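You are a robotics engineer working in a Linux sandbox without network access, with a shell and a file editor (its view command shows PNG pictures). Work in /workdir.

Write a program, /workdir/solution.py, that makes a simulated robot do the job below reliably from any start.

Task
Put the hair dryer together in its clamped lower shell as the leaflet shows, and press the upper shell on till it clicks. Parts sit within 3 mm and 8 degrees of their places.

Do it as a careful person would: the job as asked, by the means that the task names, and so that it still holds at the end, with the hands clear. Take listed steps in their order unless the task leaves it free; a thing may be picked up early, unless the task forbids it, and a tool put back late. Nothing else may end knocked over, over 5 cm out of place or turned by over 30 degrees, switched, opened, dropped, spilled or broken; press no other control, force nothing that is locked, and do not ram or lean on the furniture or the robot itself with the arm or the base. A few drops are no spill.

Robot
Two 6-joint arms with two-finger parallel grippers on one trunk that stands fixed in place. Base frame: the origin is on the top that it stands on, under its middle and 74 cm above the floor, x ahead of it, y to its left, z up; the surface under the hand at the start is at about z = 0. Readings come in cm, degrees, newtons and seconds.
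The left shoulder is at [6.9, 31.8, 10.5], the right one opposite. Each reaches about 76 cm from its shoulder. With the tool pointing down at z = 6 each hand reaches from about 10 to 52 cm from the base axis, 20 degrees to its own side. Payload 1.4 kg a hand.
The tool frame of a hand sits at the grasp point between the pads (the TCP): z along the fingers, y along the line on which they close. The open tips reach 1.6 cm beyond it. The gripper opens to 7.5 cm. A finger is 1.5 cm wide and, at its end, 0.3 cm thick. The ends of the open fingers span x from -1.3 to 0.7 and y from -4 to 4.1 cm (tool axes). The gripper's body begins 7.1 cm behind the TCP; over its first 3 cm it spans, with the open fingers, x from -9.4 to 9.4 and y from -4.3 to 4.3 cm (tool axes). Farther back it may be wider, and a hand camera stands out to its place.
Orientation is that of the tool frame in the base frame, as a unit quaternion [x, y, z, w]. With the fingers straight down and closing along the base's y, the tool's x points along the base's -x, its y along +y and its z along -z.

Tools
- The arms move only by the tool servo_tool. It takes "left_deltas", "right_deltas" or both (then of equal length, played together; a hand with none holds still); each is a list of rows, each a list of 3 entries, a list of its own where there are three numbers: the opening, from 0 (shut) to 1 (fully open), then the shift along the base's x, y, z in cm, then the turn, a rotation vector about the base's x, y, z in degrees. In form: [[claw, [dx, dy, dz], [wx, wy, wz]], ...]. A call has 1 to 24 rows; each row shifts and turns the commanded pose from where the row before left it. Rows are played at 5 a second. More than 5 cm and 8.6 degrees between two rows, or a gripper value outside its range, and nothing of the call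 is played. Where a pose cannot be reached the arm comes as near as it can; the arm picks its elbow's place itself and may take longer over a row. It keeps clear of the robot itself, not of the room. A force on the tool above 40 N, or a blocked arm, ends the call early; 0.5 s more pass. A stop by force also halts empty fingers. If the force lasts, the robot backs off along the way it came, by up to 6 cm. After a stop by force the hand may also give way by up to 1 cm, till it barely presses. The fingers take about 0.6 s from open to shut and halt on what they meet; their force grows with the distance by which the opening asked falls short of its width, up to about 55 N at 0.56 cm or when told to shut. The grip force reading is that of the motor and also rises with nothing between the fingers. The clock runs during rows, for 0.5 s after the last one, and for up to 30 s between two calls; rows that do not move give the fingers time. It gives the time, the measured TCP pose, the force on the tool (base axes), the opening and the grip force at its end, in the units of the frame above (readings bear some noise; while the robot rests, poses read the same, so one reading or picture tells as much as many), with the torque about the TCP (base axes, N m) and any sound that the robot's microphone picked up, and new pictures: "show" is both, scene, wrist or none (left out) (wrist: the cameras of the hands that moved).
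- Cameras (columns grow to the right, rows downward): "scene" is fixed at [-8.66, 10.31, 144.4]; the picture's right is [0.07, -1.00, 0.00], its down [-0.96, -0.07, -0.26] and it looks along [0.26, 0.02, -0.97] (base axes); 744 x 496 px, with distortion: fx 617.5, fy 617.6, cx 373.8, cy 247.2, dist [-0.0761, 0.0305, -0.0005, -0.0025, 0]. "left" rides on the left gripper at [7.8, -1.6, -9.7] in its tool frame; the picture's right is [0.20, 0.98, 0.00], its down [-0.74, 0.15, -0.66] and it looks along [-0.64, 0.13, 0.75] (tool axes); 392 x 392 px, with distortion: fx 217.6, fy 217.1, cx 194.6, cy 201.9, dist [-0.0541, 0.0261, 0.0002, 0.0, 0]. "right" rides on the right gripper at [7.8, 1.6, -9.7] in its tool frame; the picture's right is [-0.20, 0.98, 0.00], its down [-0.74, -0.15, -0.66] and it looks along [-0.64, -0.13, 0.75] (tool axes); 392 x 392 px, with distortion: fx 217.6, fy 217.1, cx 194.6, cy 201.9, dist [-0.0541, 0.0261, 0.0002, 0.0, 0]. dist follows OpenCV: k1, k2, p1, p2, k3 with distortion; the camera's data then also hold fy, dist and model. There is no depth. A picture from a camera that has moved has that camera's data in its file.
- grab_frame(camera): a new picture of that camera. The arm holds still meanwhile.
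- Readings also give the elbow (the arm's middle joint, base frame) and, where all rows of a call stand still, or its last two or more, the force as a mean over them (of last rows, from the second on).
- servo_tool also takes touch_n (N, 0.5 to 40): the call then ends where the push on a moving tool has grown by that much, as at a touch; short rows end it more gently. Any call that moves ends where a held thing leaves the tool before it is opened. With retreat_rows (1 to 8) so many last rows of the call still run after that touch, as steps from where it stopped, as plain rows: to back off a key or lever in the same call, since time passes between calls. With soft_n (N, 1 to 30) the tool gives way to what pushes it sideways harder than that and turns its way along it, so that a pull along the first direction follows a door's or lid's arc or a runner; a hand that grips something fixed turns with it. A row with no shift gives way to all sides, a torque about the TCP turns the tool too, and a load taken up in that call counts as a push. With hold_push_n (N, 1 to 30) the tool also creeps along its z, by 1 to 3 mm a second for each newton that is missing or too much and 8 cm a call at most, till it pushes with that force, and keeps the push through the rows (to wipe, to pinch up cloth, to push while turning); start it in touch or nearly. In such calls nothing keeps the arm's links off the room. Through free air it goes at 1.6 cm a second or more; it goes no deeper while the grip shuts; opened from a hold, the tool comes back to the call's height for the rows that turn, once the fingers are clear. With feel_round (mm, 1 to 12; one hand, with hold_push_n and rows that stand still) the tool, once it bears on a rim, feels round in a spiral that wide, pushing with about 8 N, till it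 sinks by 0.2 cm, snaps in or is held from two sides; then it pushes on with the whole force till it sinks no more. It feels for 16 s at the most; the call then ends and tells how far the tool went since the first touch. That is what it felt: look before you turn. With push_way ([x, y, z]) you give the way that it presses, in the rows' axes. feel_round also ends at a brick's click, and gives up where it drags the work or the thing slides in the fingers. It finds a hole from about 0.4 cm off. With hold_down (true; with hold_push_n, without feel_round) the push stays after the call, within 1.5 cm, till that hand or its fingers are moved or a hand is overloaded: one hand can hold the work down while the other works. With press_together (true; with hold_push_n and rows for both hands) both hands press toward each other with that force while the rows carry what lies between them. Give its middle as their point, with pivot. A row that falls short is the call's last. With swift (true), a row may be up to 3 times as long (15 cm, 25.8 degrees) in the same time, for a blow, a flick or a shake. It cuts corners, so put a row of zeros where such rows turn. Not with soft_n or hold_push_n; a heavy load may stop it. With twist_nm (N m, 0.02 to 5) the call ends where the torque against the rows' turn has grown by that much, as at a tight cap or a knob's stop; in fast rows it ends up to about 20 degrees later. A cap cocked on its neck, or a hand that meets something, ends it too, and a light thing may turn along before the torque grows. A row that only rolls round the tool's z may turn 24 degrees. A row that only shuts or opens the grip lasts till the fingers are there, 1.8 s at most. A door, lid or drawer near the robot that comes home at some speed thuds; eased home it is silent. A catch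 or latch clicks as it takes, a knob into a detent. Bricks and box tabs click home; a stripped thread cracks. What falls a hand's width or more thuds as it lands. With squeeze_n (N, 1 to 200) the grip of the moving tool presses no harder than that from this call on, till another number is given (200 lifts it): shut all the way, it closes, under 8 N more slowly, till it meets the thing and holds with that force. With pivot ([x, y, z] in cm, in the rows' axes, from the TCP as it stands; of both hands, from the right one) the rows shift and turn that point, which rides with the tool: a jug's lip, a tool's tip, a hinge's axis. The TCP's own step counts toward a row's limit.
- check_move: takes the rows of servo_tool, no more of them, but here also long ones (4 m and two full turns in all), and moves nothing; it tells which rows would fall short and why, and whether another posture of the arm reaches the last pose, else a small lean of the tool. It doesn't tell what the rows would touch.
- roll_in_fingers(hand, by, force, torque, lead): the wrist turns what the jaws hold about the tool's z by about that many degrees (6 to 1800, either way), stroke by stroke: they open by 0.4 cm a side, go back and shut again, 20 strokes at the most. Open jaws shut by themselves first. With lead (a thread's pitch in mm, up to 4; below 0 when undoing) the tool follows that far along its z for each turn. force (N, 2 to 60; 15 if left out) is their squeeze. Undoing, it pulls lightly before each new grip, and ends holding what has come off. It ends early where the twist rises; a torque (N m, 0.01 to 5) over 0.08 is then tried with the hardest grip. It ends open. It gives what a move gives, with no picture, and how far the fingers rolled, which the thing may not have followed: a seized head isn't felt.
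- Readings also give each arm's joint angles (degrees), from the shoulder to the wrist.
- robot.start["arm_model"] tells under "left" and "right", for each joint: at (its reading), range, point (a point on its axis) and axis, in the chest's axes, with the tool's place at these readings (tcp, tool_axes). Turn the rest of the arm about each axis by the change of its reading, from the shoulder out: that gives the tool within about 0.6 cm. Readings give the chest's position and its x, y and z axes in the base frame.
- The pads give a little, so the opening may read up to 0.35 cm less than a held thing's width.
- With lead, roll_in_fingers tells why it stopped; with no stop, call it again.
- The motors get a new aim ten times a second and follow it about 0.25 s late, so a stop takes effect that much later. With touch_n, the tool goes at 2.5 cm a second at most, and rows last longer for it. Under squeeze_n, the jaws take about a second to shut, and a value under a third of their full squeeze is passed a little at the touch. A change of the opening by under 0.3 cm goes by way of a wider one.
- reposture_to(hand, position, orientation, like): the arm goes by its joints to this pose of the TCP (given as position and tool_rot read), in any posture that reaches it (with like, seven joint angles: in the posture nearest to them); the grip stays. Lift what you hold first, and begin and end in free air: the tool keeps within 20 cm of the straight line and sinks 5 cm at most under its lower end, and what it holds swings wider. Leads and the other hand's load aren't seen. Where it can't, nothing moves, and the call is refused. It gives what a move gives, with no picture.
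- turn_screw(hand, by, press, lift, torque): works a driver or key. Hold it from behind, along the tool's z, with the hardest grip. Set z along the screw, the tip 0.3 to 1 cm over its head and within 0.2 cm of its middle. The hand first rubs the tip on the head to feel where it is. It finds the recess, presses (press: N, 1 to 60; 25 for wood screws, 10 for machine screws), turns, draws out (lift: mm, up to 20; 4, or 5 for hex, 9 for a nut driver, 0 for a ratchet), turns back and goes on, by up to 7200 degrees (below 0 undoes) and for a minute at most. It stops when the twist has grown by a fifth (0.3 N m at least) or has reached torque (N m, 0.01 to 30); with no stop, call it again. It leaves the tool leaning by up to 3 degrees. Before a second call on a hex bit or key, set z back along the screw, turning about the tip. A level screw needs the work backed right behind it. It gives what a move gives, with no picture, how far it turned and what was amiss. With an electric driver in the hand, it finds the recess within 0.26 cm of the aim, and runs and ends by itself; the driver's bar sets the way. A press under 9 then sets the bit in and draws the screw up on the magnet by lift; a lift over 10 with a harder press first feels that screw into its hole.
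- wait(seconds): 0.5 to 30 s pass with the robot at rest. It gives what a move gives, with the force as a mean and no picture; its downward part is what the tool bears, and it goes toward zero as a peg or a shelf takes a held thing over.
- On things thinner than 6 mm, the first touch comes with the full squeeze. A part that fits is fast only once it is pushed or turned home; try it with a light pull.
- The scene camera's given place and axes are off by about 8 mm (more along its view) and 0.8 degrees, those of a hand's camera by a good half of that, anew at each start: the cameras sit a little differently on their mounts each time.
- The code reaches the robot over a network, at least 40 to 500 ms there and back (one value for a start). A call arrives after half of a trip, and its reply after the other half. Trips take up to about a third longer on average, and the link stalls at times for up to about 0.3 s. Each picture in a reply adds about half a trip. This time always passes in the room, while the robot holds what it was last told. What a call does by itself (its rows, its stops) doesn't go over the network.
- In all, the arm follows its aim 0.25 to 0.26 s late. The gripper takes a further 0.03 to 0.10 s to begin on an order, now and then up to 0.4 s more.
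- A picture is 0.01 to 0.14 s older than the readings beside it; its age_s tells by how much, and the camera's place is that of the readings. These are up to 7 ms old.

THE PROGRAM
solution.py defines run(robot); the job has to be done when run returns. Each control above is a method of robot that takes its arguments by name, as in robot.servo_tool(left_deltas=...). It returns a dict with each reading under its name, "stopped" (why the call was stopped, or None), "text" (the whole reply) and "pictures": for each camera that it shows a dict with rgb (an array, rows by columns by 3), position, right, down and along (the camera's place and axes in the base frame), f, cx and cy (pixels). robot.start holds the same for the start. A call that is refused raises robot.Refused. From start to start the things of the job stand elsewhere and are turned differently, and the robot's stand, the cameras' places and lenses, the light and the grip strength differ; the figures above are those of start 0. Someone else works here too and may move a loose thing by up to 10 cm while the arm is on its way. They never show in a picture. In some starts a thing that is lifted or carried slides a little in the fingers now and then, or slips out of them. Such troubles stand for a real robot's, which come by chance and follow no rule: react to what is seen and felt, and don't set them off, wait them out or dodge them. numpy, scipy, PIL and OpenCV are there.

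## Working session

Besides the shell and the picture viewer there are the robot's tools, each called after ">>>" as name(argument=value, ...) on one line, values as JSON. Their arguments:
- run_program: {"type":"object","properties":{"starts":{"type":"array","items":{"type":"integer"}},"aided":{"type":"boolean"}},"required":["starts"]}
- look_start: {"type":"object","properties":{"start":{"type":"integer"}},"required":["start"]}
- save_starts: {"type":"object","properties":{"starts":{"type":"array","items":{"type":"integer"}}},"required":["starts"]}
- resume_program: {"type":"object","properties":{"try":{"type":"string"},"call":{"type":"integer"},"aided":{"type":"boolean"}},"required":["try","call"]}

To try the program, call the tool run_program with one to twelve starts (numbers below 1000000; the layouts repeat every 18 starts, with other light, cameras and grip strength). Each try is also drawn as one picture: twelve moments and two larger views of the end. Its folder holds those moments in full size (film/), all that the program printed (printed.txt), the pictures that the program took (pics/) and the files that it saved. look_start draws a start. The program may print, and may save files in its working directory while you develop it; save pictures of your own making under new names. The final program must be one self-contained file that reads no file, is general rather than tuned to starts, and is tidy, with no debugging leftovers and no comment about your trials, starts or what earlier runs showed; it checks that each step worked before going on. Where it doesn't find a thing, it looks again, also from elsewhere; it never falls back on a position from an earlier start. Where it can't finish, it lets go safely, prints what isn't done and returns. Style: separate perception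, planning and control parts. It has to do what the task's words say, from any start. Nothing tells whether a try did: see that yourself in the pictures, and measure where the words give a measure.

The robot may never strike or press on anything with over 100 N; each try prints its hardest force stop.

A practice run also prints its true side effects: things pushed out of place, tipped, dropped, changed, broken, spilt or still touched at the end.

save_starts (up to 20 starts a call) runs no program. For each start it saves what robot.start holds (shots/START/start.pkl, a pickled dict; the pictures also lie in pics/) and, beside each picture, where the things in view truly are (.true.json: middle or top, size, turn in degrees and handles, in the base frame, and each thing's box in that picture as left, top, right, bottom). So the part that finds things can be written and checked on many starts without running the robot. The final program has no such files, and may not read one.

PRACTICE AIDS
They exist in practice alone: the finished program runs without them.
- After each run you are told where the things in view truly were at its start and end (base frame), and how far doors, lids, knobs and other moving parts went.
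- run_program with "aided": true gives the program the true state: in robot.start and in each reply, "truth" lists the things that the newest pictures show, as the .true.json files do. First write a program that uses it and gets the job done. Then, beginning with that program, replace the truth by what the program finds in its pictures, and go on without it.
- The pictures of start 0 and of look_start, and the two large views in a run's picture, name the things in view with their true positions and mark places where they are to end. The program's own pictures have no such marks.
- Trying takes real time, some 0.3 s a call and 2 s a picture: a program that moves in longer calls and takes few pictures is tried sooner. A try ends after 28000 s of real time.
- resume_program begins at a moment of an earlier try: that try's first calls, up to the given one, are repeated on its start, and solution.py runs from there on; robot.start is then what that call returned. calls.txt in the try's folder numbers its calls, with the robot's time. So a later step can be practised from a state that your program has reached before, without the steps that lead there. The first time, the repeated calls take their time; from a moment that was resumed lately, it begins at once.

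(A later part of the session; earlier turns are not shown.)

```bash
cd /workdir; cat src/50_planning.py
```

```text
# ======================================================================================================================
# Planning
# ======================================================================================================================

PARK = np.array([0., -30, 0, -35, 0, 0])
CRUISE = 9.        # no loose part is that tall
UNKNOWN = 27.5     # nor is the leaflet
HOVER = 3.5
ROOM = 2.5         # degrees that are kept from the joints' limits ...
EASE = 6.          # ... and where there is a free choice
TILTS = grid(range(-180, 180, 90), (0, 10, 20, 30, 40, 43, 47, 50, 60, 70, 80)).sum(1)


def other_hand(hand):
    return HANDS[hand == HANDS[0]]


def raised(T, height):
    """A tool pose drawn back by that much, as nearly upward as open fingers can leave a part."""
    closing = T[..., :3, 1]
    way = np.where(abs(closing[..., 2:]) < .85, unit([0, 0, 1] - closing * closing[..., 2:]), -T[..., :3, 2])
    return shift(*np.moveaxis(height * way, -1, 0)) @ T


def subdivided(hand, corners, step):
    """Postures along a broken line in joint space, `step` cm or 2.6 times as many degrees apart at the most."""
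    path = [corners[0]]
    for a, b in zip(corners, corners[1:]):
        poses = tool_pose(hand, np.linspace(a, b, 9))
        moves = difference(poses[:-1], poses[1:])
        size = max(8 * length(moves[:, :3]).max(), 8 * length(moves[:, 3:]).max() / 2.6, abs(b - a).max() / 3.5)
        path += list(np.linspace(a, b, int(np.ceil(size / step)) + 1)[1:])


class Space:
    """The room that one arm has, with what it holds."""
    MARGIN = .7    # kept by all but the fingers and their load

    def __init__(self, world, hand, opening=None, but=(), loaded=True, other=None):
        self.world, self.hand, self.blocks = world, hand, world.blocks(but)
        self.opening = world.opening[hand] if opening is None else opening
        self.other = world.balls(other_hand(hand)) if other is None else robot_balls(other_hand(hand), other, FULL_OPENING)
        self.floor = 0 if LEAFLET in world.known else UNKNOWN
        part = world.held(hand) if loaded else None
        self.load = [np.insert(apply(world.belief.local(part.name), thinned(part.mesh.points, 80)), 3, .05, 1)] if part else []

    def measure(self, q, opening=None, margin=MARGIN):
        """For each posture, the least gap to anything and the height of the hand's lowest point."""
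        centres, radii = robot_balls(self.hand, q, self.opening if opening is None else opening, self.load)
        radii = radii + margin * (np.arange(len(radii)) <= ARM_BALL_COUNT + len(PALM_BALLS))
        upper, wrist = len(LINK_BALLS[0]) + len(LINK_BALLS[1]), ARM_BALL_COUNT
        lowest = (centres[:, upper:, 2] - radii[upper:]).min(1)
        gaps = [lowest - self.floor, (self.world.wall_distance(centres[:, upper - 2:]) - radii[upper - 2:]).min(1) + 2]

        points, sizes = centres[:, upper - 3:], radii[upper - 3:]
        low, high = points.min((0, 1)) - 9, points.max((0, 1)) + 9
        for block in self.blocks:
            if length(block.T[:3, 3] - np.clip(block.T[:3, 3], low, high)) < length(block.half):
                gaps.append((block.distance(points) - sizes).min(1))
        gaps.append((length(centres[:, wrist:, None] - centres[:, None, :upper + 2])
                     - radii[wrist:, None] - radii[:upper + 2]).min((1, 2)) + margin)
        near = length(self.other[0] - np.clip(self.other[0], low, high)) < self.other[1]
        if near.any():
            gaps.append((length(points[:, :, None] - self.other[0][near]) - sizes[:, None] - self.other[1][near]).min((1, 2)) - 1)
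        return np.min(gaps, 0), lowest

    def gaps(self, q, *options):
        return np.concatenate([self.measure(q[k:k + 64], *options)[0] for k in range(0, len(q), 64)])

    def way_out(self, q):
        """Postures that take the hand straight up from q, leaning where that is needed to reach."""
        (gap,), (lowest,) = self.measure(q[None])
        T, heights = tool_pose(self.hand, q), np.arange(0, min(CRUISE + 1.5 - lowest, 12), .7)
        best, merit = q[None], -np.inf
        if len(heights) < 2 or self.floor:
            return best
        outward = -rz(q[0])[:3, 1]
        for lean, axis in [(0, outward)] + [(lean, axis) for lean in (12, 24, 36) for axis in (T[:3, 1], -T[:3, 1], outward)]:
            steps = np.c_[0 * heights, 0 * heights, heights, np.outer(lean * np.clip((heights - 1) / 8, 0, 1), axis)]
            path = joint_angles(self.hand, stepped(T, steps))
            path = path[:np.argmin(np.r_[joint_room(path) > min(ROOM, joint_room(q)) - .5, False])]
            gaps, lows = self.measure(path) if len(path) else ([], [])
            count = np.argmin(np.r_[np.greater(gaps, min(gap, .4) - .15), False])
            if count and min(lows[count - 1], CRUISE) + min(gaps[count - 1], 1.5) - lean / 30 > merit:
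                best, merit = path[:count], min(lows[count - 1], CRUISE) + min(gaps[count - 1], 1.5) - lean / 30
            if merit > CRUISE:
                break
        return best

    def shortfall(self, corners):
        """By how much a way fails to keep its distance. Near its ends it may be as close and as low as they are."""
        path = subdivided(self.hand, corners, 1.5)
        gaps, lows = self.measure(path)
        steps = np.arange(len(path))
        need_gap = np.minimum(1.5, np.minimum(gaps[0] + .1 * steps, gaps[-1] + .1 * steps[::-1]) - .3)
        need_low = np.minimum(CRUISE, np.minimum(lows[0] + .3 * steps, lows[-1] + .3 * steps[::-1]) - 1.5)
        return max((need_gap - gaps).max(), (need_low - lows).max() / 3)

    def path(self, start, goal):
        """Postures from start to goal, one for each row of a move, or None."""
        ends = tool_pose(self.hand, np.array([start, goal]))
        if length(ends[0, :3, 3] - ends[1, :3, 3]) < 10 and abs(goal - start).max() < 40 and self.shortfall([start, goal]) <= 0:
            return subdivided(self.hand, [start, goal], 1.5)
        out, back = self.way_out(start), self.way_out(goal)[::-1]
        a, b = out[-1], back[0]

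        def drawn_in(q, share):
            return q + share * (PARK - q) * [0, 1, 1, 1, 1, 0]
        shares = sorted(grid(*[(0, .12, .3, .6, 1)] * 2).tolist(), key=sum)
        ways = [[a, drawn_in(a, first), drawn_in(b, second), b] for first, second in shares]
        for _ in range(120):
            p, r = (drawn_in(q, self.world.rng.uniform()) + self.world.rng.normal(0, [15, 10, 10, 10, 10, 30]) for q in (a, b))
            ways += [[a, p, r, b]] * bool(joint_room(np.array([p, r])).min() > EASE)
        way, least = None, 1.4
        for other in ways:
            if least > 0 and (shortfall := self.shortfall(other)) < least:
                way, least = other, shortfall
        if way is None:
            return None
        return np.vstack([out[:-1:2], subdivided(self.hand, way, 2.4 if self.load else 3.), back[:0:-2][::-1]])


def camera_poses(world, hand, q):
    return tool_pose(hand, q) @ world.belief.local((hand, 'mount'))


def survey_views(world, hand, count):
    """Postures whose pictures add most to the top view."""
    q = world.rng.uniform([-95, -50, -40, -75, -50, -115], [95, 35, 60, 15, 50, 115], (2500, 6))
    q[:, 3] -= q[:, 1] + q[:, 2]
    q = q[(joint_room(q) > EASE) & (tool_pose(hand, q)[:, 2, 3] > 14)]
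    cells = TopView.CELLS[::10, ::10].reshape(-1, 2)
    wanted = (world.wall_distance(cells) > -3 - 20 * (LEAFLET not in world.known)) & (cells[:, 0] > 0)
    wanted &= length(cells - BASE[hand][:2]) < np.minimum(length(cells - BASE[other_hand(hand)][:2]) + 15, 75)
    seen = world.overview.layer(0)[1][::10, ::10].ravel()[wanted]
    cameras = camera_poses(world, hand, q)
    P = apply(inv(cameras), np.insert(cells[wanted], 2, 0, 1))
    x, y = np.moveaxis(P[..., :2] / np.maximum(P[..., 2:], .1), -1, 0)
    worth = ((abs(x) < .8) & (y > -.85) & (y < -.05)) * np.clip(215 * cameras[:, 2:3, 3] / np.square(P).sum(-1), 0, 6) ** 2
    space, views = Space(world, hand, other=PARK), []
    for _ in range(count):
        gains = np.log((seen + worth + 5) / (seen + 5)).sum(1)
        order = np.argsort(-gains)[:300]
        free = order[space.gaps(q[order]) > 2.5]
        if len(free):
            views.append(q[free[0]])
            seen = seen + worth[free[0]]
    return sorted(views, key=lambda view: view[0])


def close_view(world, hand, target, radius, but=(), avoid=()):
    """Cost and posture of a good look at a target, from another side than the places to avoid; or None."""
    count, rng = 3000, world.rng
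    azimuth = np.degrees(np.arctan2(*(target - BASE[hand])[1::-1]))
    swing, pitch, side, roll, far = rng.uniform([-30, -70, -40, -115, 1], [30, 15, 40, 115, 2], (count, 5)).T
    rays = unit(np.c_[rng.uniform([-.3, -.55], [.3, -.2], (count, 2)), np.ones(count)]) * ((18 + radius) * far)[:, None]
    T = rz(azimuth + swing) @ ry(pitch) @ rx(side) @ rz(roll) @ DOWN
    T[:, :3, 3] = target - (T[:, :3, :3] @ apply(world.belief.local((hand, 'mount')), rays)[..., None])[..., 0]
    q = joint_angles(hand, T)
    q, far = q[joint_room(q) > EASE], far[joint_room(q) > EASE]
    eyes = camera_poses(world, hand, q)[:, :3, 3]
    sight = unit(eyes - target)
    cost = 2 * far + 6 * (sight[:, 2] - .88) ** 2 + abs(q - world.belief.joints(hand)).sum(1) / 400 + abs(q[:, 5]) / 300
    for place in avoid:
        cost += 3 * np.exp(-np.square(sight - unit(place - target)).sum(1) / .3)
    order = np.argsort(cost)[:128]
    if not len(order):
        return None
    gaps, lows = Space(world, hand, other=PARK).measure(q[order])
    lines = target + np.linspace(.08, .9, 25)[:, None] * (eyes[order] - target)[:, None]
    hidden = np.min([block.distance(lines).min(1) for block in world.blocks(but)], 0) < .4
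    cost = cost[order] + 4 * hidden + np.where((gaps > 2) & (lows > CRUISE - 1), 0, np.inf)
    return (cost.min(), q[order[cost.argmin()]]) if np.isfinite(cost.min()) else None


@dataclass(eq=False)
class Grip:
    T: np.ndarray        # the tool's pose in the part's frame
    width: float
    cost: float
    taken: bool = False  # a grip that is already taken may come nearer to the limits


@dataclass(eq=False)
class Step:
    """Where a hand is to take hold of a part, or to let go of the one that it holds."""
    hand: str
    tool: np.ndarray
    width: float
    anchor: Thing        # what takes the part in there; none on the table


def hand_balls(hand, opening):
    return np.vstack([PALM_BALLS, CAMERA_BALL[hand], finger_balls(opening)])


def grips_of(hand, part):
    """All grips that touch a part with the pads alone."""
    grips = []
    for pinch in part.pinches:
        balls = hand_balls(hand, pinch.width + .3)
        for (rank, standoff), side, tilt in product(enumerate(pinch.standoffs), (0, 180), TILTS):
            T = pinch.T @ rz(side) @ ry(tilt) @ shift(-pinch.corner, 0, standoff + TIP) @ DOWN
            gap = min((block.distance(apply(T, balls[:, :3])) - balls[:, 3]).min() for block in part.blocks)
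            if abs(tilt) <= 50 if pinch.inside else gap > 0:
                grips.append(Grip(T, pinch.width, pinch.cost + .2 * rank))
    return grips


def table_places(world, part):
    """Poses in which a part can be put down clear of everything, and what each costs."""
    taken = world.wall_distance(TopView.CELLS) < 4
    for block in world.blocks(but=[part]):
        taken |= block.distance(np.insert(TopView.CELLS, 2, min(block.T[2, 3], 5), -1)) < .3
    clear, bare = distance_transform_edt(~taken, TopView.CELL), world.overview.share('table')
    x, y, yaw = grid(np.arange(10, 68, 5), np.arange(-55, 66, 5), np.arange(0, 180 if part.reversible and not part.round else 360, 30)).T
    usual, present = part.rests[0], part.rest_near(world.pose(part))
    places = np.concatenate([shift(x, y) @ rz(yaw) @ shift(*-part.middle(rest)[:2]) @ rest
                             for rest in [usual, present][:1 + (abs(present - usual).max() > .5)]])
    outline = apply(places, thinned(part.mesh.points, 40))[..., :2]
    at = tuple(np.moveaxis(np.clip((outline - TopView.CELLS[0, 0]) / TopView.CELL, 0, np.subtract(taken.shape, 1)), -1, 0).astype(int))
    free = clear[at].min(1)
    cost = np.exp(-free / 3) + 1.5 * (1 - bare[at].mean(1))
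    return places[free > 1.5], cost[free > 1.5]


def press_pose(world, point):
    """The hand that best presses on a point of the dryer, and its pose in the dryer's frame."""
    lean, side, yaw = grid(range(-30, 31, 10), range(-30, 31, 10), range(0, 360, 30)).T
    poses = shift(*point) @ ry(lean) @ rx(side) @ rz(yaw) @ shift(z=TIP) @ DOWN
    options = []
    for hand in HANDS:
        q = joint_angles(hand, shift(z=np.array([[0], [HOVER]])) @ world.pose(LOWER_SHELL) @ poses)
        room = joint_room(q).min(0)
        cost = np.hypot(lean, side) / 20 + np.exp(-room / 8) + abs(q[0, :, 5]) / 200 + length(world.pose(LOWER_SHELL)[:3, 3] - BASE[hand]) / 50
        order = [k for k in np.argsort(cost) if room[k] > ROOM + 1][:40]
        if order:
            gaps = Space(world, hand, 0., [UPPER_SHELL, *PARTS], other=PARK).gaps(q[0, order])
            options += [(cost[k], hand, poses[k]) for k, gap in zip(order, gaps) if gap > .5]
    return min(options, key=lambda option: option[0])[1:] if options else None


class Router:
    """Finds the best chain of grips that takes a part to its seat. Between two grips the part is put down.
    A move is a hand with a grip; each has a cost at each place. Steps that have failed before are shunned."""
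    PUT_DOWN, SHUNNED = 2., 1.5

    def __init__(self, world, part, failed=()):
        self.world, self.part, self.failed = world, part, failed
        twins, self.twin_costs = part.twins
        self.store = RACK if part in DISC_PARTS and RACK in world.known else None
        spots, spot_costs = (world.pose(RACK) @ DISCS[part.name][0] @ twins, self.twin_costs) if self.store else table_places(world, part)
        self.places = np.concatenate([world.pose(LOWER_SHELL) @ part.seat @ twins, spots, world.pose(part) @ twins])
        self.place_costs = np.r_[self.twin_costs, spot_costs + self.PUT_DOWN, np.full(len(twins), np.inf)]
        self.seats, self.spots, self.origins = np.split(np.arange(len(self.places)), [len(twins), -len(twins)])
        self.spaces = {hand: Space(world, hand, but=[part], loaded=False, other=PARK) for hand in HANDS}
        self.moves = [(hand, grip) for hand in HANDS for grip in grips_of(hand, part)]
        self.fresh = len(self.moves)
        if holder := world.holder(part):
            self.moves += [(holder, Grip(twin @ inv(world.belief.local(part.name)), world.widths[holder], cost, True))
                           for twin, cost in zip(*part.twins)]
        self.costs = np.array([self.reach_costs(*move) for move in self.moves], np.float32)
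        self.checked = np.zeros(self.costs.shape, bool)

    def postures(self, hand, grip, places):
        """Joint angles at the grip and above it."""
        T = self.places[places] @ grip.T
        return joint_angles(hand, np.array([T, raised(T, HOVER)]))

    def reach_costs(self, hand, grip):
        belief, balls, T = self.world.belief, hand_balls(hand, grip.width), self.places @ grip.T
        lean, lowest = 180 - tilt_of(T), (T[:, 2, :3] @ balls[:, :3].T - balls[:, 3]).min(1) + T[:, 2, 3]
        reach = length(T[:, :3, 3] - BASE[hand])
        places = np.flatnonzero((lean < 85) & (lowest > -.6 * grip.taken) & (reach < 78))
        q = self.postures(hand, grip, places)
        room = np.minimum(joint_room(q), joint_room(q - belief.joints(hand) + belief.posture[hand].q)).min(0) + 2.5 * grip.taken
        seated = places < len(self.seats)
        cost = grip.cost + (.6 + .6 * seated) * (lean[places] / 40) ** 2 + seated * np.maximum(reach[places] - 52, 0) / 8
        cost += np.exp(-np.maximum(room - ROOM, 0) / 4)
        for step in self.failed:
            if step.hand == hand and len(places):
                change = difference(step.tool, T[places])
                cost += self.SHUNNED * np.exp(-np.square(change / [3, 3, 3, 25, 25, 25]).sum(1))
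        costs = np.full(len(T), np.inf)
        costs[places] = np.where(room > ROOM + 1, cost, np.inf)
        return costs

    def check(self, move, places):
        """Add the cost of tight room to a move at those places. Tells if there was news."""
        places = places[~self.checked[move, places] & np.isfinite(self.costs[move, places])]
        if len(places):
            hand, grip = self.moves[move]
            q = self.postures(hand, grip, places).reshape(-1, 6)
            wide, narrow = (self.spaces[hand].gaps(q, *options).reshape(2, -1).min(0) + .2 * grip.taken
                            for options in ((min(grip.width + .5, FULL_OPENING),), (grip.width, .15)))
            wide = np.minimum(wide, narrow)
            cost = .5 * np.exp(-np.maximum(wide, 0) / .15) + 12 * np.maximum(-wide, 0)
            self.costs[move, places] += np.where(narrow > -.1 - .4 * grip.taken, cost, np.inf)
            self.checked[move, places] = True
        return len(places) > 0

    def chain(self):
        """Total cost, and the (move, from, to) of each step of the cheapest chain as far as it has been checked."""
        onward, stages = np.full(len(self.places), np.inf), []
        for _ in range(4):
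            onward[self.seats] = 0
            totals = self.costs + (self.place_costs + onward).astype(np.float32)
            targets, carried = totals.argmin(1), totals.min(1)
            picks = (self.costs + carried[:, None])[:self.fresh]
            stages.append((targets, picks.argmin(0)))
            onward = picks.min(0)
        held = len(self.moves) > self.fresh
        starts = carried[self.fresh:] if held else onward[self.origins] + self.twin_costs
        steps, place = [], None if held else self.origins[starts.argmin()]
        for targets, picks in stages[::-1]:
            move = self.fresh + starts.argmin() if place is None else picks[place]
            steps.append((move, place, targets[move]))
            place = targets[move]
            if place in self.seats:
                break
        return starts.min(), steps

    def step(self, move, place):
        hand, grip = self.moves[move]
        return Step(hand, self.places[place] @ grip.T, grip.width, LOWER_SHELL if place in self.seats else self.store)

    def next_step(self):
        """The first step of the best chain, or None."""
        for _ in range(1500):
            cost, steps = self.chain()
            if not np.isfinite(cost):
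                return None
            news = False
            for move, origin, target in steps:
                news |= self.check(move, np.unique([target, *([] if origin is None else [origin])]))
                if news:
                    self.check(move, np.argsort(self.costs[move] + self.place_costs)[:12])
            if not news:
                move, origin, target = steps[0]
                return self.step(move, target if origin is None else origin)
        return None

    def way_down(self):
        """A step that puts the part that is held down anywhere, or None."""
        move = self.fresh + self.twin_costs.argmin()
        self.check(move, self.spots[np.argsort((self.costs[move] + self.place_costs)[self.spots])[:100]])
        costs = np.where(self.checked[move], self.costs[move] + self.place_costs, np.inf)[self.spots]
        return self.step(move, self.spots[costs.argmin()]) if np.isfinite(costs.min()) else None
```

```bash
cd /workdir; cat src/20_shapes.py
```

```text
# ======================================================================================================================
# Shapes
# ======================================================================================================================

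# Tones that a pixel can have: mean and spread of its log brightness, log red/green and log green/blue, all against
# the table's.
TONES = {
    'table': ((-.1, 0, 0), (.26, .016, .019)), 'shadow': ((-.6, .005, .02), (.25, .025, .04)),
    'cream': ((0, -.02, -.055), (.25, .015, .02)), 'pale': ((.05, -.03, -.105), (.25, .022, .025)),
    'grey': ((-.6, -.055, -.125), (.28, .035, .04)), 'dark': ((-1.35, -.06, -.155), (.4, .06, .08)),
    'blue': ((-.62, -.31, -.325), (.35, .07, .05)), 'tan': ((-.82, .085, .16), (.42, .04, .075)),
    'teal': ((-.72, -.7, -.155), (.42, .21, .06)), 'red': ((-.95, .81, -.02), (.42, .23, .09)),
    'yellow': ((-.6, .145, .87), (.42, .06, .3)), 'amber': ((-.68, .49, .59), (.4, .09, .19)),
    'orange': ((-1., .68, .32), (.5, .16, .16))}

# Paints of the models: colour in full light and the tones that it shows.
PAINTS = {
    'table': ((188, 184, 156), ('table', 'shadow')), 'cream': ((205, 203, 182), ('cream', 'pale')),
    'felt': ((170, 172, 165), ('pale', 'grey', 'cream')),
    'paper': ((215, 215, 200), ('pale',)), 'print': ((95, 115, 125), ('blue', 'grey', 'dark', 'orange', 'amber', 'tan')),
    'metal': ((135, 135, 135), ('grey', 'pale', 'dark')), 'grey': ((85, 85, 85), ('dark', 'grey')),
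    'dark': ((62, 62, 62), ('dark',)), 'black': ((42, 42, 42), ('dark', 'grey')), 'blue': ((75, 112, 140), ('blue',)),
    'tan': ((165, 145, 95), ('tan', 'dark')), 'wire': ((75, 72, 65), ('tan', 'dark', 'grey')),
    'hollow': ((95, 90, 78), ('tan', 'dark', 'grey', 'shadow', 'orange')),
    'teal': ((50, 135, 135), ('teal',)), 'red': ((165, 45, 40), ('red',)), 'yellow': ((200, 165, 40), ('yellow',)),
    'band': ((165, 165, 160), ('teal', 'red', 'yellow', 'grey', 'pale')),
    'amber': ((205, 110, 35), ('amber',)), 'orange': ((180, 75, 35), ('orange', 'amber'))}
PAINT = {name: k for k, name in enumerate(PAINTS)}
PAINT_RGB = np.array([rgb for rgb, _ in PAINTS.values()], float)
PAINT_TONES = np.array([[tone in tones for tone in TONES] for _, tones in PAINTS.values()], np.float32)


def loft(loops, paint, closed=False):
    """A solid (vertices, triangles, paint) through equally long loops of points."""
    loops = np.asarray(loops, float)
    count, size = loops.shape[:2]
    at = np.arange(count * size).reshape(count, size)
    a, b = (at, np.roll(at, -1, 0)) if closed else (at[:-1], at[1:])
    a1, b1 = np.roll(a, -1, 1), np.roll(b, -1, 1)
    faces = [np.stack([a, a1, b1], -1).reshape(-1, 3), np.stack([a, b1, b], -1).reshape(-1, 3)]
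    if not closed:
        cap = np.array([face for k in range(size // 2 - 1)
                        for face in ([k, k + 1, size - 2 - k], [k, size - 2 - k, size - 1 - k])])
        faces += [at[0][cap[:, ::-1]], at[-1][cap]]
    vertices, faces = loops.reshape(-1, 3), np.concatenate(faces)
    return vertices, faces if np.linalg.det(vertices[faces]).sum() > 0 else faces[:, ::-1], PAINT[paint]


def rectangle(xs, ys, z):
    return [(xs[i], ys[j], z) for i, j in ((0, 0), (1, 0), (1, 1), (0, 1))]


def around(half, middle=0.):
    return middle - half, middle + half


def box(xs, ys, zs, paint):
    return loft([rectangle(xs, ys, z) for z in zs], paint)


def frame(x, y, half_x, half_y, zs, wall, paint):
    """Four walls round a rectangle of those inner half widths."""
    return loft([rectangle(around(half_x + out, x), around(half_y + out, y), z)
                 for out, z in zip((0, 0, wall, wall), zs + zs[::-1])], paint, True)


def rod(profile, paint, sides=24):
    """Solid of revolution about y; the profile holds (y, radius)."""
    a = np.arange(sides) * 2 * np.pi / sides
    return loft([np.c_[r * np.cos(a), np.full(sides, y), r * np.sin(a)] for y, r in profile], paint)


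def tube(profile, wall, paint, arc=(0, 360), sides=14):
    """Wall of revolution about y; the profile holds (y, outer radius)."""
    loop = np.array([(y, r - wall) for y, r in profile] + profile[::-1])
    full = arc == (0, 360)
    angles = np.radians(np.linspace(*arc, sides + (not full), endpoint=not full))
    return loft([np.c_[loop[:, 1] * np.cos(a), loop[:, 0], loop[:, 1] * np.sin(a)] for a in angles], paint, full)


def moved(T, *solids):
    return [(apply(T, vertices), faces, paint) for vertices, faces, paint in solids]


class Mesh:
    """Triangles of some solids, with points spread along their edges. Edges of the vague solids are not used."""

    def __init__(self, solids, vague=(), spacing=.25):
        self.solids = list(solids) + list(vague)
        starts = np.cumsum([0] + [len(vertices) for vertices, _, _ in self.solids])
        self.vertices = np.concatenate([vertices for vertices, _, _ in self.solids])
        self.faces = np.concatenate([faces + k for (_, faces, _), k in zip(self.solids, starts)])
        self.paints = np.concatenate([np.full(len(faces), paint) for _, faces, paint in self.solids])
        a, b, c = self.vertices[self.faces].swapaxes(0, 1)
        self.normals = unit(np.cross(b - a, c - a))
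        self.middle = (self.vertices.min(0) + self.vertices.max(0)) / 2
        self.radius = length(self.vertices - self.middle).max()

        halves = np.sort(np.stack([self.faces, np.roll(self.faces, -1, 1)], -1).reshape(-1, 2))
        order = np.lexsort(halves.T)
        ends, sides = halves[order[::2]], (order // 3).reshape(-1, 2)
        bend = (self.normals[sides[:, 0]] * self.normals[sides[:, 1]]).sum(1)
        start, run = self.vertices[ends[:, 0]], self.vertices[ends[:, 1]] - self.vertices[ends[:, 0]]
        used = (bend < .9999) & (ends[:, 0] < starts[len(solids)]) & (length(run) > .3 * spacing)
        count = np.where(used, np.ceil(length(run) / spacing), 0).astype(int)
        edge = np.repeat(np.arange(len(ends)), count)
        share = (np.arange(len(edge)) - (np.cumsum(count) - count)[edge] + .5) / count[edge]
        self.points = start[edge] + run[edge] * share[:, None]
        self.runs = run[edge] / count[edge, None]
        self.sides, self.sharp = sides[edge], bend[edge] < .8


@dataclass
class Block:
    """A box, or a cylinder along y, that a hand has to keep out of."""
    T: np.ndarray
    half: np.ndarray
    round: bool = False

    def placed(self, T):
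        return Block(T @ self.T, self.half, self.round)

    def distance(self, points):
        p = abs(apply(inv(self.T), points))
        beyond = (np.stack([np.hypot(p[..., 0], p[..., 2]), p[..., 1]], -1) - self.half[:2] if self.round
                  else p - self.half)
        return length(np.maximum(beyond, 0)) + np.minimum(beyond.max(-1), 0)


def block(xs, ys, zs, round=False):
    limits = np.array([xs, ys, zs], float)
    return Block(shift(*limits.mean(1)), abs(limits[:, 1] - limits[:, 0]) / 2, round)


def drum(radius, ys, z=0.):
    return block(around(radius), ys, around(radius, z), True)


@dataclass
class Pinch:
    """A way to hold a part: the fingers close along the y of T, and their tips stop one of `standoffs` short of it.
    They lean about that axis, which lies `corner` from the middle of their width."""
    T: np.ndarray
    width: float
    standoffs: tuple
    cost: float = 0.
    corner: float = 0.
    inside: bool = False     # one finger reaches into the part


@dataclass(eq=False)
class Thing:
    name: str
    mesh: Mesh
    blocks: list
    rests: list = field(default_factory=lambda: [shift()])   # the ways it can lie on the table, the usual one first
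    seat: np.ndarray = None      # its place in the dryer
    entry: float = 0.            # how far above its place it first meets the lower shell
    pinches: tuple = ()
    reversible: bool = False     # it also fits turned by 180 degrees about z
    round: bool = False          # it also fits rolled about y
    lookalike: bool = False      # it looks much the same when turned by 180 degrees about z, but does not fit so
    mimic: np.ndarray = None     # a turn that only its width tells
    clarity: float = .82         # how well its mesh agrees with a good picture of it
    sure: float = .85            # the quality of a fit that leaves no doubt

    def middle(self, T):
        return apply(T, self.mesh.middle)

    @cached_property
    def twins(self):
        """The turns that make no difference to the part, and what each costs."""
        yaw, roll = grid((0, 180)[:1 + self.reversible], np.arange(-180, 180, 10) if self.round else (0,)).T
        return rz(yaw) @ ry(roll), abs(roll) / 100 + self.round * yaw / 60

    def rest_near(self, T):
        """The way of lying on the table that is most like a pose."""
        axes = [1] if self.round else [0, 1, 2]
        return min(self.rests, key=lambda rest: round(length((rest - T)[2, axes]) / .7))

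    def as_felt(self, grip, width, opening):
        """A grip and its width, put right by the opening at which the fingers have stopped."""
        if self.mimic is not None:
            other = np.ptp(apply(inv(self.mimic @ grip), self.mesh.vertices)[:, 1])
            if abs(other - PADS_GIVE - opening) < abs(width - PADS_GIVE - opening) - .05:
                return self.mimic @ grip, other
        return grip, width

    def misfit(self, T):
        """Distance and angle between a pose in the dryer's frame and the part's place."""
        off = inv(self.seat) @ T
        ways = (off, off @ rz(180))[:1 + self.reversible]
        cosine = max(way[1, 1] if self.round else (np.trace(way) - 2) / 2 for way in ways)
        return length((T - self.seat)[:3, 3] * [1, 1, .75]), np.degrees(np.arccos(np.clip(cosine, -1, 1)))


def gripper_mesh(hand, opening):
    side = 1 if hand == 'left' else -1
    fingers = [loft([rectangle((back, front), (s * (opening / 2 + inner), s * (opening / 2 + outer)), z)
                     for z, back, front, inner, outer in FINGER], 'grey') for s in (-1, 1)]
    carriage = np.array([opening / 2 - 3.5, opening / 2 + 2.4])
    return Mesh(fingers, [box((-9.4, .9), around(4.3), (-10, -7.1), 'dark'),
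                          box((-1.5, .7), side * carriage, (-7.2, -6.1), 'dark'),
                          box((-9.4, -6.5), -side * carriage, (-7.2, -6.1), 'dark')])


AXIS_Z, BEDDED_Z, FLOOR_Z, PLATE_Z, TRAY_Z = 5.27, 5.18, 4.05, .6, .3
BARREL = [(-5.01, 4.01), (2.3, 4.01), (4.95, 3.05), (6.5, 2.98), (11.1, 2.98)]
NOZZLE = [(11.1, 2.98), (12.5, 2.98)]
HANDLE_END, HANDLE_HALF, HANDLE_WALL = -16.63, 1.8, .255
POCKETS = {'cool-air button': (-5.62, .755, 1.162), 'heat switch': (-7.93, .755, 1.162),
           'speed switch': (-10.24, .755, 1.162), 'capacitor': (-12.76, .61, .957)}
CLAMPS = [limits for s in (-1, 1) for limits in (((-14.02, -12.09), (s * 1.89, s * 3.17), (PLATE_Z, 4.45)),
                                                 ((s * 2.85, s * 4.15), (8.29, 9.99), (PLATE_Z, 3.99)))]
NESTS = [(10.5, -3.5, 2.17, 2.78, 1.68), (11.45, 5.93, 3., 2.1, 2.2)]
DISCS = {'nozzle grille': (shift(-1, -5, 3), 2.56, 11.845, 'metal'), 'lint filter': (shift(0, 0, 4.1), 3.6, -3.115, 'felt'),
         'intake grille': (shift(0, 5, 4.1), 3.6, -4.32, 'grey')}


def lower_shell():
    plate = (-17.55, 5.45), (-6.4, 13.6), (0, PLATE_Z)
    lower, inner = (180, 360), HANDLE_HALF - HANDLE_WALL
    ribs = [tube([(y - .1, r), (y + .1, r)], .33, 'metal', lower)
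            for r, ys in ((3.65, (-4.7, -3.94, -3.5, -2.73, -2.195, 2.19)), (2.64, (5.345, 11.125, 11.47, 12.22)))
            for y in ys]
    solids = [box(*plate, 'blue'), *moved(shift(z=AXIS_Z), tube(BARREL, .35, 'black', lower), *ribs),
              box((HANDLE_END, -3.8), around(inner), (3.75, FLOOR_Z), 'black'),
              box((HANDLE_END, HANDLE_END + HANDLE_WALL), around(.645), (FLOOR_Z, 4.65), 'black'),
              *(box(*clamp, 'orange') for clamp in CLAMPS)]
    for s in (-1, 1):
        solids += [box((HANDLE_END, -3.9), (s * inner, s * HANDLE_HALF), (3.75, AXIS_Z), 'black'),
                   box((HANDLE_END, HANDLE_END + HANDLE_WALL), (s * .645, s * inner), (FLOOR_Z, AXIS_Z), 'black'),
                   box(around(.1, -15.62), (s * .7, s * inner), (FLOOR_Z, 5.19), 'metal')]
    solids += [frame(x, 0, a, b, (FLOOR_Z, 4.7), .2, 'metal') for x, a, b in POCKETS.values()]
    blocks = [block(*plate), block(around(4.01), (-5.01, 3.6), (1.3, AXIS_Z)), block(around(3.), (3.6, 12.45), (2.3, AXIS_Z)),
              block((HANDLE_END, -4), around(HANDLE_HALF), (3.75, 4.7)), *(block(*clamp) for clamp in CLAMPS),
              block((HANDLE_END, -15.5), around(HANDLE_HALF), (3.75, AXIS_Z)),
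              *(block((HANDLE_END, -4), (s * inner, s * HANDLE_HALF), (3.75, AXIS_Z)) for s in (-1, 1))]
    return Thing('lower shell', Mesh(solids, moved(shift(z=AXIS_Z), tube(NOZZLE, .35, 'metal', lower))), blocks)


def rack():
    """A plate with three holders for the discs and two nests."""
    boxes = [((-5.5, 16.5), (-7.98, 10.45), (0, TRAY_Z)), (around(2.47, -1), around(.59, -5), (TRAY_Z, 1.8)),
             *((around(3.27), around(.59, y), (TRAY_Z, 2.2)) for y in (0, 5))]
    nests = [frame(x, y, a, b, (TRAY_Z, top), .25, 'blue') for x, y, a, b, top in NESTS]
    blocks = [block(*limits) for limits in boxes]
    blocks += [block(around(a + .25, x), around(b + .25, y), (TRAY_Z, top)) for x, y, a, b, top in NESTS]
    return Thing('rack', Mesh([box(*limits, 'blue') for limits in boxes] + nests), blocks)


def leaflet():
    """An A3 sheet that leans back from its lower edge, with the outlines of its ten pictures."""
    pictures = [[(1.5, 22.2), (6.6, 23.3), (8.5, 18), (3.2, 17)], [(9.8, 17.6), (17, 20.5), (17, 14.1), (10.8, 14.1)],
                [(17.5, 20), (22.8, 21.5), (24.6, 16.3), (19.2, 15.2)], [(27.4, 18.4), (33, 20.5), (33, 14.1), (28.5, 14.1)],
                [(33.5, 20), (38.8, 21.5), (40.6, 16.3), (35.2, 15.2)], [(1, 1), (16.9, 1), (15, 10.7), (1, 10.7)],
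                [(17.5, 7), (23, 9.5), (24.8, 3.5), (19.3, 2.2)], [(25.4, 8.8), (31, 10.4), (32.6, 5), (27.2, 3.7)],
                [(33.5, 2.4), (40.7, 2.4), (40.7, 10.8), (33.5, 10.8)]]
    sheet = (0, .3), around(21), (0, 29.7)
    prints = [loft([[(x, 21 - u, v) for u, v in corners] for x in (-.03, .02)], 'print') for corners in pictures]
    blocks = [block((0, 2), around(21), (0, 29.7)).placed(ry(27)), block((3, 19.3), around(21), (0, 5)),
              block((8, 14), around(21), (0, 15))]
    return Thing('leaflet', Mesh(moved(ry(27), box(*sheet, 'paper'), *prints), spacing=.6), blocks, clarity=.62)


def box_rests(low, high):
    """Lying on each of a box's faces, upright first."""
    corners = grid(*zip(low, high))
    return [shift(z=-apply(R, corners)[:, 2].min()) @ R for R in (rx(0), ry(90), ry(-90), rx(90), rx(-90), rx(180))]


def heater():
    fins = [solid for angle in (30, 90, 150) for solid in moved(ry(angle), box(around(2.6), around(2.7), around(.04), 'tan'))]
    turns = np.linspace(-3.5, 3.5, 85)
    angle = 2 * np.pi * turns - 1.57
    wire = [np.c_[(2.45 + out) * np.sin(angle), .689 * turns + along, (2.45 + out) * np.cos(angle)]
            for out, along in ((.12, 0), (0, .12), (-.12, 0), (0, -.12))]
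    rests = [shift(z=2.6) @ ry(roll) for roll in range(0, 180, 30)] + [shift(z=2.7) @ rx(90)]
    pinches = Pinch(shift(), 5.4, (.7,)), Pinch(rz(90), 5.2, (-.9,), 3)
    return Thing('heater coil', Mesh(fins + [loft(np.stack(wire, 1), 'wire')]), [drum(2.6, around(2.7))], rests,
                 shift(0, 8.235, BEDDED_Z), 1.3, pinches, reversible=True, round=True, clarity=.6, sure=.68)


def fan():
    mesh = Mesh([tube([(-2.01, 3.63), (2.01, 3.63)], .23, 'cream', sides=36), rod([(1.7, 1.35), (3.25, 1.35)], 'metal')],
                [rod([(-1.2, 3.1), (0, 3.1)], 'orange'), rod([(-1.85, 1.1), (1.7, 1.1)], 'orange'),
                 rod([(0, 3.2), (1.2, 3.2)], 'hollow'), tube([(-1.9, 3.37), (1.9, 3.37)], .03, 'hollow', sides=36)])
    rests = [shift(z=3.6), shift(z=2) @ rx(90), shift(z=3.3) @ rx(-90)]
    pinches = (Pinch(shift(), 4., (1.9,)), Pinch(shift(y=2.8) @ rz(90), 2.7, (-.35, -.7), 2),
               Pinch(shift(y=-1.3) @ rz(90), 7.2, (-.4,), 6))
    return Thing('fan motor', mesh, [drum(3.6, around(2)), drum(1.35, (2, 3.4))], rests, shift(0, -.04, BEDDED_Z), 1.5,
                 pinches, round=True, lookalike=True, clarity=.68)


def disc(name):
    _, radius, y, paint = DISCS[name]
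    across = (Pinch(shift(y=-.17) @ rz(90), 2 * radius, (0.,), 5, corner) for corner in (-.6, .67))
    return Thing(name, Mesh([rod([(-.2, radius), (.2, radius)], paint, 36)]), [drum(radius, around(.2))],
                 [shift(z=.2) @ rx(90)], shift(0, y, BEDDED_Z), 1.5, (Pinch(shift(), .4, (radius - 1.,)), *across),
                 reversible=True, round=True, sure=.78)


def switch(name, paint, round_knob=False):
    body, knob = (around(.7), around(1.1), around(.95)), (around(.35 + .07 * round_knob), around(.42), (.95, 2.15))
    cap = moved(rx(90), rod([(.95, .42), (2.15, .42)], paint, 16)) if round_knob else [box(*knob, paint)]
    standoffs = -.1, .05, .2, .35
    pinches = (Pinch(shift(z=1.55), .84, standoffs), Pinch(shift(z=1.55) @ rz(90), 2 * knob[0][1], standoffs, .1),
               Pinch(shift(), 2.2, (.5, -.3), 2.5), Pinch(rz(90), 1.4, (.1, -.4), 3))
    band = box(around(.71), around(1.11), (.6, .84), 'band')
    return Thing(name, Mesh([box(*body, paint), band, *cap], spacing=.15), [block(*body[:2], (-.95, 1.25)), block(*knob)],
                 box_rests((-.7, -1.1, -.95), (.7, 1.1, 2.15))[:5], shift(POCKETS[name][0], 0, FLOOR_Z + .95), .65, pinches,
                 reversible=True)


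def capacitor():
    body = around(.55), around(.9), around(1.05)
    return Thing('capacitor', Mesh([box(*body, 'amber')], spacing=.15), [block(*body)],
                 box_rests(*np.transpose(body))[:5], shift(POCKETS['capacitor'][0], 0, FLOOR_Z + 1.05), .65,
                 (Pinch(shift(), 1.8, (.35, -.3)), Pinch(rz(90), 1.1, (.2, -.4), .6)), reversible=True)


def sleeve():
    flange = around(.245), around(1.08), around(1.18)
    stubs = moved(rz(-90), rod([(-2.6, .42), (-1.08, .6), (2.01, .6)], 'grey', 16))
    rests = [shift(z=z + .02 * bool(tip)) @ ry(tip) @ rx(roll) for roll, z in ((0, 1.18), (90, 1.08)) for tip in (0, 16, -16)]
    pinches = (Pinch(shift(), 2.16, (.45, .15, -.4)), Pinch(rx(90), 2.36, (.15,), 1.),
               Pinch(shift(-.3) @ rz(90), 4.6, (-.45, -.15), 1.5))
    return Thing('cord sleeve', Mesh([box(*flange, 'grey'), *stubs], spacing=.15),
                 [block(*flange), drum(.6, (-2.6, 2.)).placed(rz(-90))], rests, shift(-16.03, 0, FLOOR_Z + 1.18), 1.2, pinches,
                 lookalike=True, mimic=rx(90))


def upper_shell():
    upper, xs, slot, top = (0, 180), (-16.7, -3.9), (-11., -4.88), 1.5
    inside = (xs[0] + .3, xs[1] - .3), around(HANDLE_HALF - .3)
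    handle = loft([rectangle(xs, around(HANDLE_HALF), 0), rectangle(xs, around(HANDLE_HALF), top),
                   rectangle(slot, around(.6), top), rectangle(slot, around(.6), top - .3),
                   rectangle(*inside, top - .3), rectangle(*inside, 0)], 'black', True)
    mesh = Mesh([tube(BARREL, .35, 'black', upper), handle, tube(NOZZLE, .35, 'metal', upper)], spacing=.35)
    rim = [Pinch(ry(roll) @ shift(0, -3.7, 3.7) @ rx(90 - dip), .75, (0.,), 6 + dip / 8, inside=True)
           for roll in (-20, 0, 20) for dip in (8, 16)]
    return Thing('upper shell', mesh, [drum(4., (-5.01, 3.6)), drum(3., (3.6, 12.45)), block(xs, around(HANDLE_HALF), (0, top))],
                 [shift()], shift(z=AXIS_Z), 1.9,
                 (Pinch(shift(-7.5, 0, .35), 3.6, (0., .2)), Pinch(shift(-11, 0, .35), 3.6, (0., .2), .5),
                  Pinch(shift(0, 8, .35) @ rz(90), 5.96, (0.,), 4), *rim))


LOWER_SHELL, RACK, LEAFLET, UPPER_SHELL = lower_shell(), rack(), leaflet(), upper_shell()

# In the leaflet's order.
PARTS = [heater(), fan(), disc('nozzle grille'), disc('lint filter'), disc('intake grille'),
         switch('cool-air button', 'teal', round_knob=True), switch('heat switch', 'red'), switch('speed switch', 'yellow'),
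         capacitor(), sleeve(), UPPER_SHELL]

PRESS_POINTS = [(0, 0, AXIS_Z + 4), (-13.5, 0, AXIS_Z + 1.5), (0, 8, AXIS_Z + 3), (0, 0, AXIS_Z + 4)]
DISC_PARTS = [part for part in PARTS if part.name in DISCS]
FULL_RACK = Thing('rack', Mesh(RACK.mesh.solids + [solid for part in DISC_PARTS
                                                   for solid in moved(DISCS[part.name][0], *part.mesh.solids)]), [])

# What belongs to the robot's stand: the post of its head and the plates under its arms.
POST_BALLS = np.array([[0, 0, 2, 5.5], [0, 0, 7, 4.5]] + [[-.36 * z, 0, 10 + z, 2.8] for z in range(0, 50, 3)])
STAND = [block(around(5.5), around(5.5), (0, 10)), block((-12, 3.5), around(3.5), (0, 90)),
         *(block(around(4, base[0]), around(10.2, base[1]), (0, .6)) for base in BASE.values())]
```

```bash
cd /workdir; cat src/60_arm.py; cat dev/trace_.py
```

```text
# ======================================================================================================================
# Control: one arm
# ======================================================================================================================

class Setback(Exception):
    """A step did not work out. The job goes on from how things stand."""


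def line(start, goal, step):
    """Poses along a straight line, without its start."""
    move = difference(start, goal)
    count = int(max(length(move[:3]) / step, length(move[3:]) / (3 * step))) + 1
    return list(stepped(start, np.outer(np.arange(1, count + 1) / count, move)))


class Arm:
    """Moves a hand to true poses. The bias is what the command needs on top to overcome sag and friction."""
    BIAS_LIMIT = np.array([1., 1., 1.4, 3., 3., 3.])
    CLOSE = np.array([.01, .01, .03, .08, .08, .08])
    USUAL_LAG = np.array([.9, .9, 1.6, 2.6, 2.6, 2.6])
    TOUCH, FIRM = .7, 1.1    # a hand that lags so far behind its aim has met something, or pushes on it

    def __init__(self, robot, world, hand):
        self.robot, self.world, self.hand = robot, world, hand
        self.command, self.bias = read_pose(robot.start, hand), np.zeros(6)
        self.claw, self.reply, self.clicked = min(world.opening[hand] / FULL_OPENING, 1.), robot.start, False

    @property
    def tool(self):
        return self.world.belief.tool(self.hand)

    def command_at(self, q):
        """The command that takes the joints to q."""
        plain = tool_pose(self.hand, np.clip(self.world.belief.readings_at(self.hand, q), JOINT_LOW - 1, JOINT_HIGH + 1))
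        biased = stepped(plain, self.bias)
        return biased if joint_room(joint_angles(self.hand, biased)) > -3 else plain

    def command_for(self, T):
        q = self.world.belief.joints_for(self.hand, T)
        if joint_room(q) < -4:
            raise Setback(f'the {self.hand} hand cannot reach there')
        return self.command_at(q)

    def resync(self):
        """Take the measured pose for the commanded one, which is not known after a stop."""
        self.command, self.bias = read_pose(self.reply, self.hand), np.zeros(6)

    def send(self, commands, **options):
        """Play commanded poses. Steps that are too long for one row are split."""
        poses = [self.command]
        for command in commands:
            move = difference(poses[-1], command)
            poses += line(poses[-1], command, 2.5) if length(move[:3]) > 4.8 or length(move[3:]) > 8.4 else [command]
        for first in range(0, len(poses) - 1, 24):
            part = np.array(poses[first:first + 25])
            rows = [[self.claw, step[:3].tolist(), step[3:].tolist()] for step in difference(part[:-1], part[1:])]
            self.reply = self.robot.servo_tool(**{f'{self.hand}_deltas': rows}, show='none', **options)
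            self.world.read(self.reply)
            self.clicked |= any(word in str(self.reply.get('heard')) for word in ('snap', 'click'))
            self.command = part[-1]
            if self.reply['stopped'] or 'out of reach' in self.reply['text']:
                self.resync()
                raise Setback(self.reply['stopped'] or f'the {self.hand} hand fell short')

    def set_opening(self, opening, **options):
        self.claw = float(np.clip(opening / FULL_OPENING, 0, 1))
        self.send([self.command] * 2, **options)

    def look(self):
        return self.world.picture(self.hand, self.robot.grab_frame(camera=self.hand)['pictures'][self.hand])

    def travel(self, q, opening=None):
        """Go to a posture by a clear path. An empty hand takes on a new opening on the way."""
        widest = max(self.world.opening[self.hand], opening or 0)
        path = Space(self.world, self.hand, widest).path(self.world.belief.joints(self.hand), q)
        if path is None:
            raise Setback(f'no clear path for the {self.hand} hand')
        if opening is not None:
            self.claw = min(opening / FULL_OPENING, 1.)
        commands = []
        for posture in path[1:]:
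            self.bias *= .8
            commands.append(self.command_at(posture))
        self.send(commands + commands[-1:])
        if (abs(difference(self.command, read_pose(self.reply, self.hand))) > self.USUAL_LAG).any():
            self.send([self.command] * 3)
            if (abs(difference(self.command, read_pose(self.reply, self.hand))) > self.USUAL_LAG).any():
                self.resync()
                self.send([self.command_at(q)] * 2)

    def glide(self, goal, step=.7):
        """Go to a pose in a straight line."""
        self.send([self.command_for(T) for T in line(self.tool, goal, step)])

    def height_over(self, goal):
        return self.tool[2, 3] - goal[2, 3]

    def correct(self, goal, upward=True):
        """Add to the bias from what is missing to the goal."""
        error = difference(self.tool, goal)
        error -= np.clip(error, -self.CLOSE, self.CLOSE)
        error[2] = error[2] if upward else min(error[2], 0)
        self.bias = np.clip(self.bias + .6 * error, -self.BIAS_LIMIT, self.BIAS_LIMIT)

    def settle(self, goal, sideways, upward=.2, tries=6):
        """Go to a pose and work off the remaining error."""
        self.glide(goal)
        for _ in range(tries):
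            error = difference(self.tool, goal)
            if length(error[:2]) < sideways and abs(error[2]) < upward and length(error[3:]) < 1:
                break
            self.correct(goal)
            self.send([self.command_for(goal)])

    def line_up(self, goal, height, sideways):
        """Come down in short steps to that height over a pose. The joints do not turn back, so friction stays the same."""
        aim = shift(z=self.height_over(goal)) @ goal
        self.send([self.command_for(aim)])
        for _ in range(12):
            error, left = difference(self.tool, goal), self.height_over(goal)
            if left < height + .12 and length(error[:2]) < sideways and length(error[3:]) < .5:
                break
            self.correct(aim, upward=False)
            aim = shift(z=np.clip(height, left - .3, left)) @ goal
            self.send([self.command_for(aim)])

    def lower(self, goal, sideways=.3, lag=TOUCH):
        """Go down in short steps, each once the hand is on the line to a pose, till something holds it up."""
        aim, waited = self.height_over(goal), 0
        while aim > -2.5 and self.height_over(goal) - aim < lag:
            self.correct(shift(z=self.height_over(goal)) @ goal)
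            astray = length(difference(self.tool, goal)[:2]) > sideways and self.height_over(goal) > .4
            waited = waited + 1 if astray and waited < 2 else 0
            aim -= 0 if waited else .3
            self.send([self.command_for(shift(z=aim) @ goal)])

    def wriggle(self, goal, size):
        """Circle round the line to a pose under a light push."""
        centre = self.command_for(shift(z=self.height_over(goal) - .4) @ goal)
        angle = np.arange(23) * .9
        radius = size * np.minimum(np.minimum(angle / 4, 1), (angle[-1] - angle) / 9)
        steps = np.c_[np.cos(angle), np.sin(angle), 0 * angle, 0 * angle, 0 * angle, 3 * np.sin(.6 * angle)]
        self.send(list(stepped(centre, steps * radius[:, None])))

    def push(self, goal, depth):
        """Aim that far below the present height, on the line down to a pose."""
        self.send(line(self.command, self.command_for(shift(z=self.height_over(goal) - depth) @ goal), .2))
"""dev wrapper: logs calls, pictures and world snapshots; drivers"""
import pickle, time, copy, os, traceback, numpy as np, sys
np.set_printoptions(precision=2, suppress=True, linewidth=190)
class Tap:
    def __init__(s, robot):
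        s._r, s.start, s.Refused, s.n, s.f, s.truth, s.last = robot, robot.start, robot.Refused, 0, open('calls.pkl', 'wb'), {}, robot.start
        s.note('start', {}, robot.start)
    def note(s, name, kw, r):
        for t in r.get('truth', []): s.truth[t['name']] = t
        pickle.dump((name, kw, r), s.f); s.f.flush(); s.last = r
    def __getattr__(s, name):
        def call(**kw):
            r = getattr(s._r, name)(**kw); s.n += 1; s.note(name, kw, r)
            if r.get('stopped'): print('   [%d] STOPPED' % s.n, r['stopped'])
            for l in r.get('text','').splitlines():
                if any(x in l for x in ('sound','heard','click','thud','crack','microphone')): print('   [%d]' % s.n, l)
            return r
        return call
def drive(S, robot, name, arg):
    import importlib, drivers
    tap = Tap(robot); t = time.process_time()
    try: getattr(drivers, name)(S, tap, arg)
    except Exception: traceback.print_exc(file=sys.stdout)
    import resource
    print('calls', tap.n, 'cpu %.0f s' % (time.process_time() - t), 'robot time', tap.last.get('t'), 'MB', resource.getrusage(0).ru_maxrss // 1024)
def load(run):
    out = []
    with open(f'/workdir/runs/{run}/calls.pkl', 'rb') as f:
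        while True:
            try: out.append(pickle.load(f))
            except EOFError: return out
```

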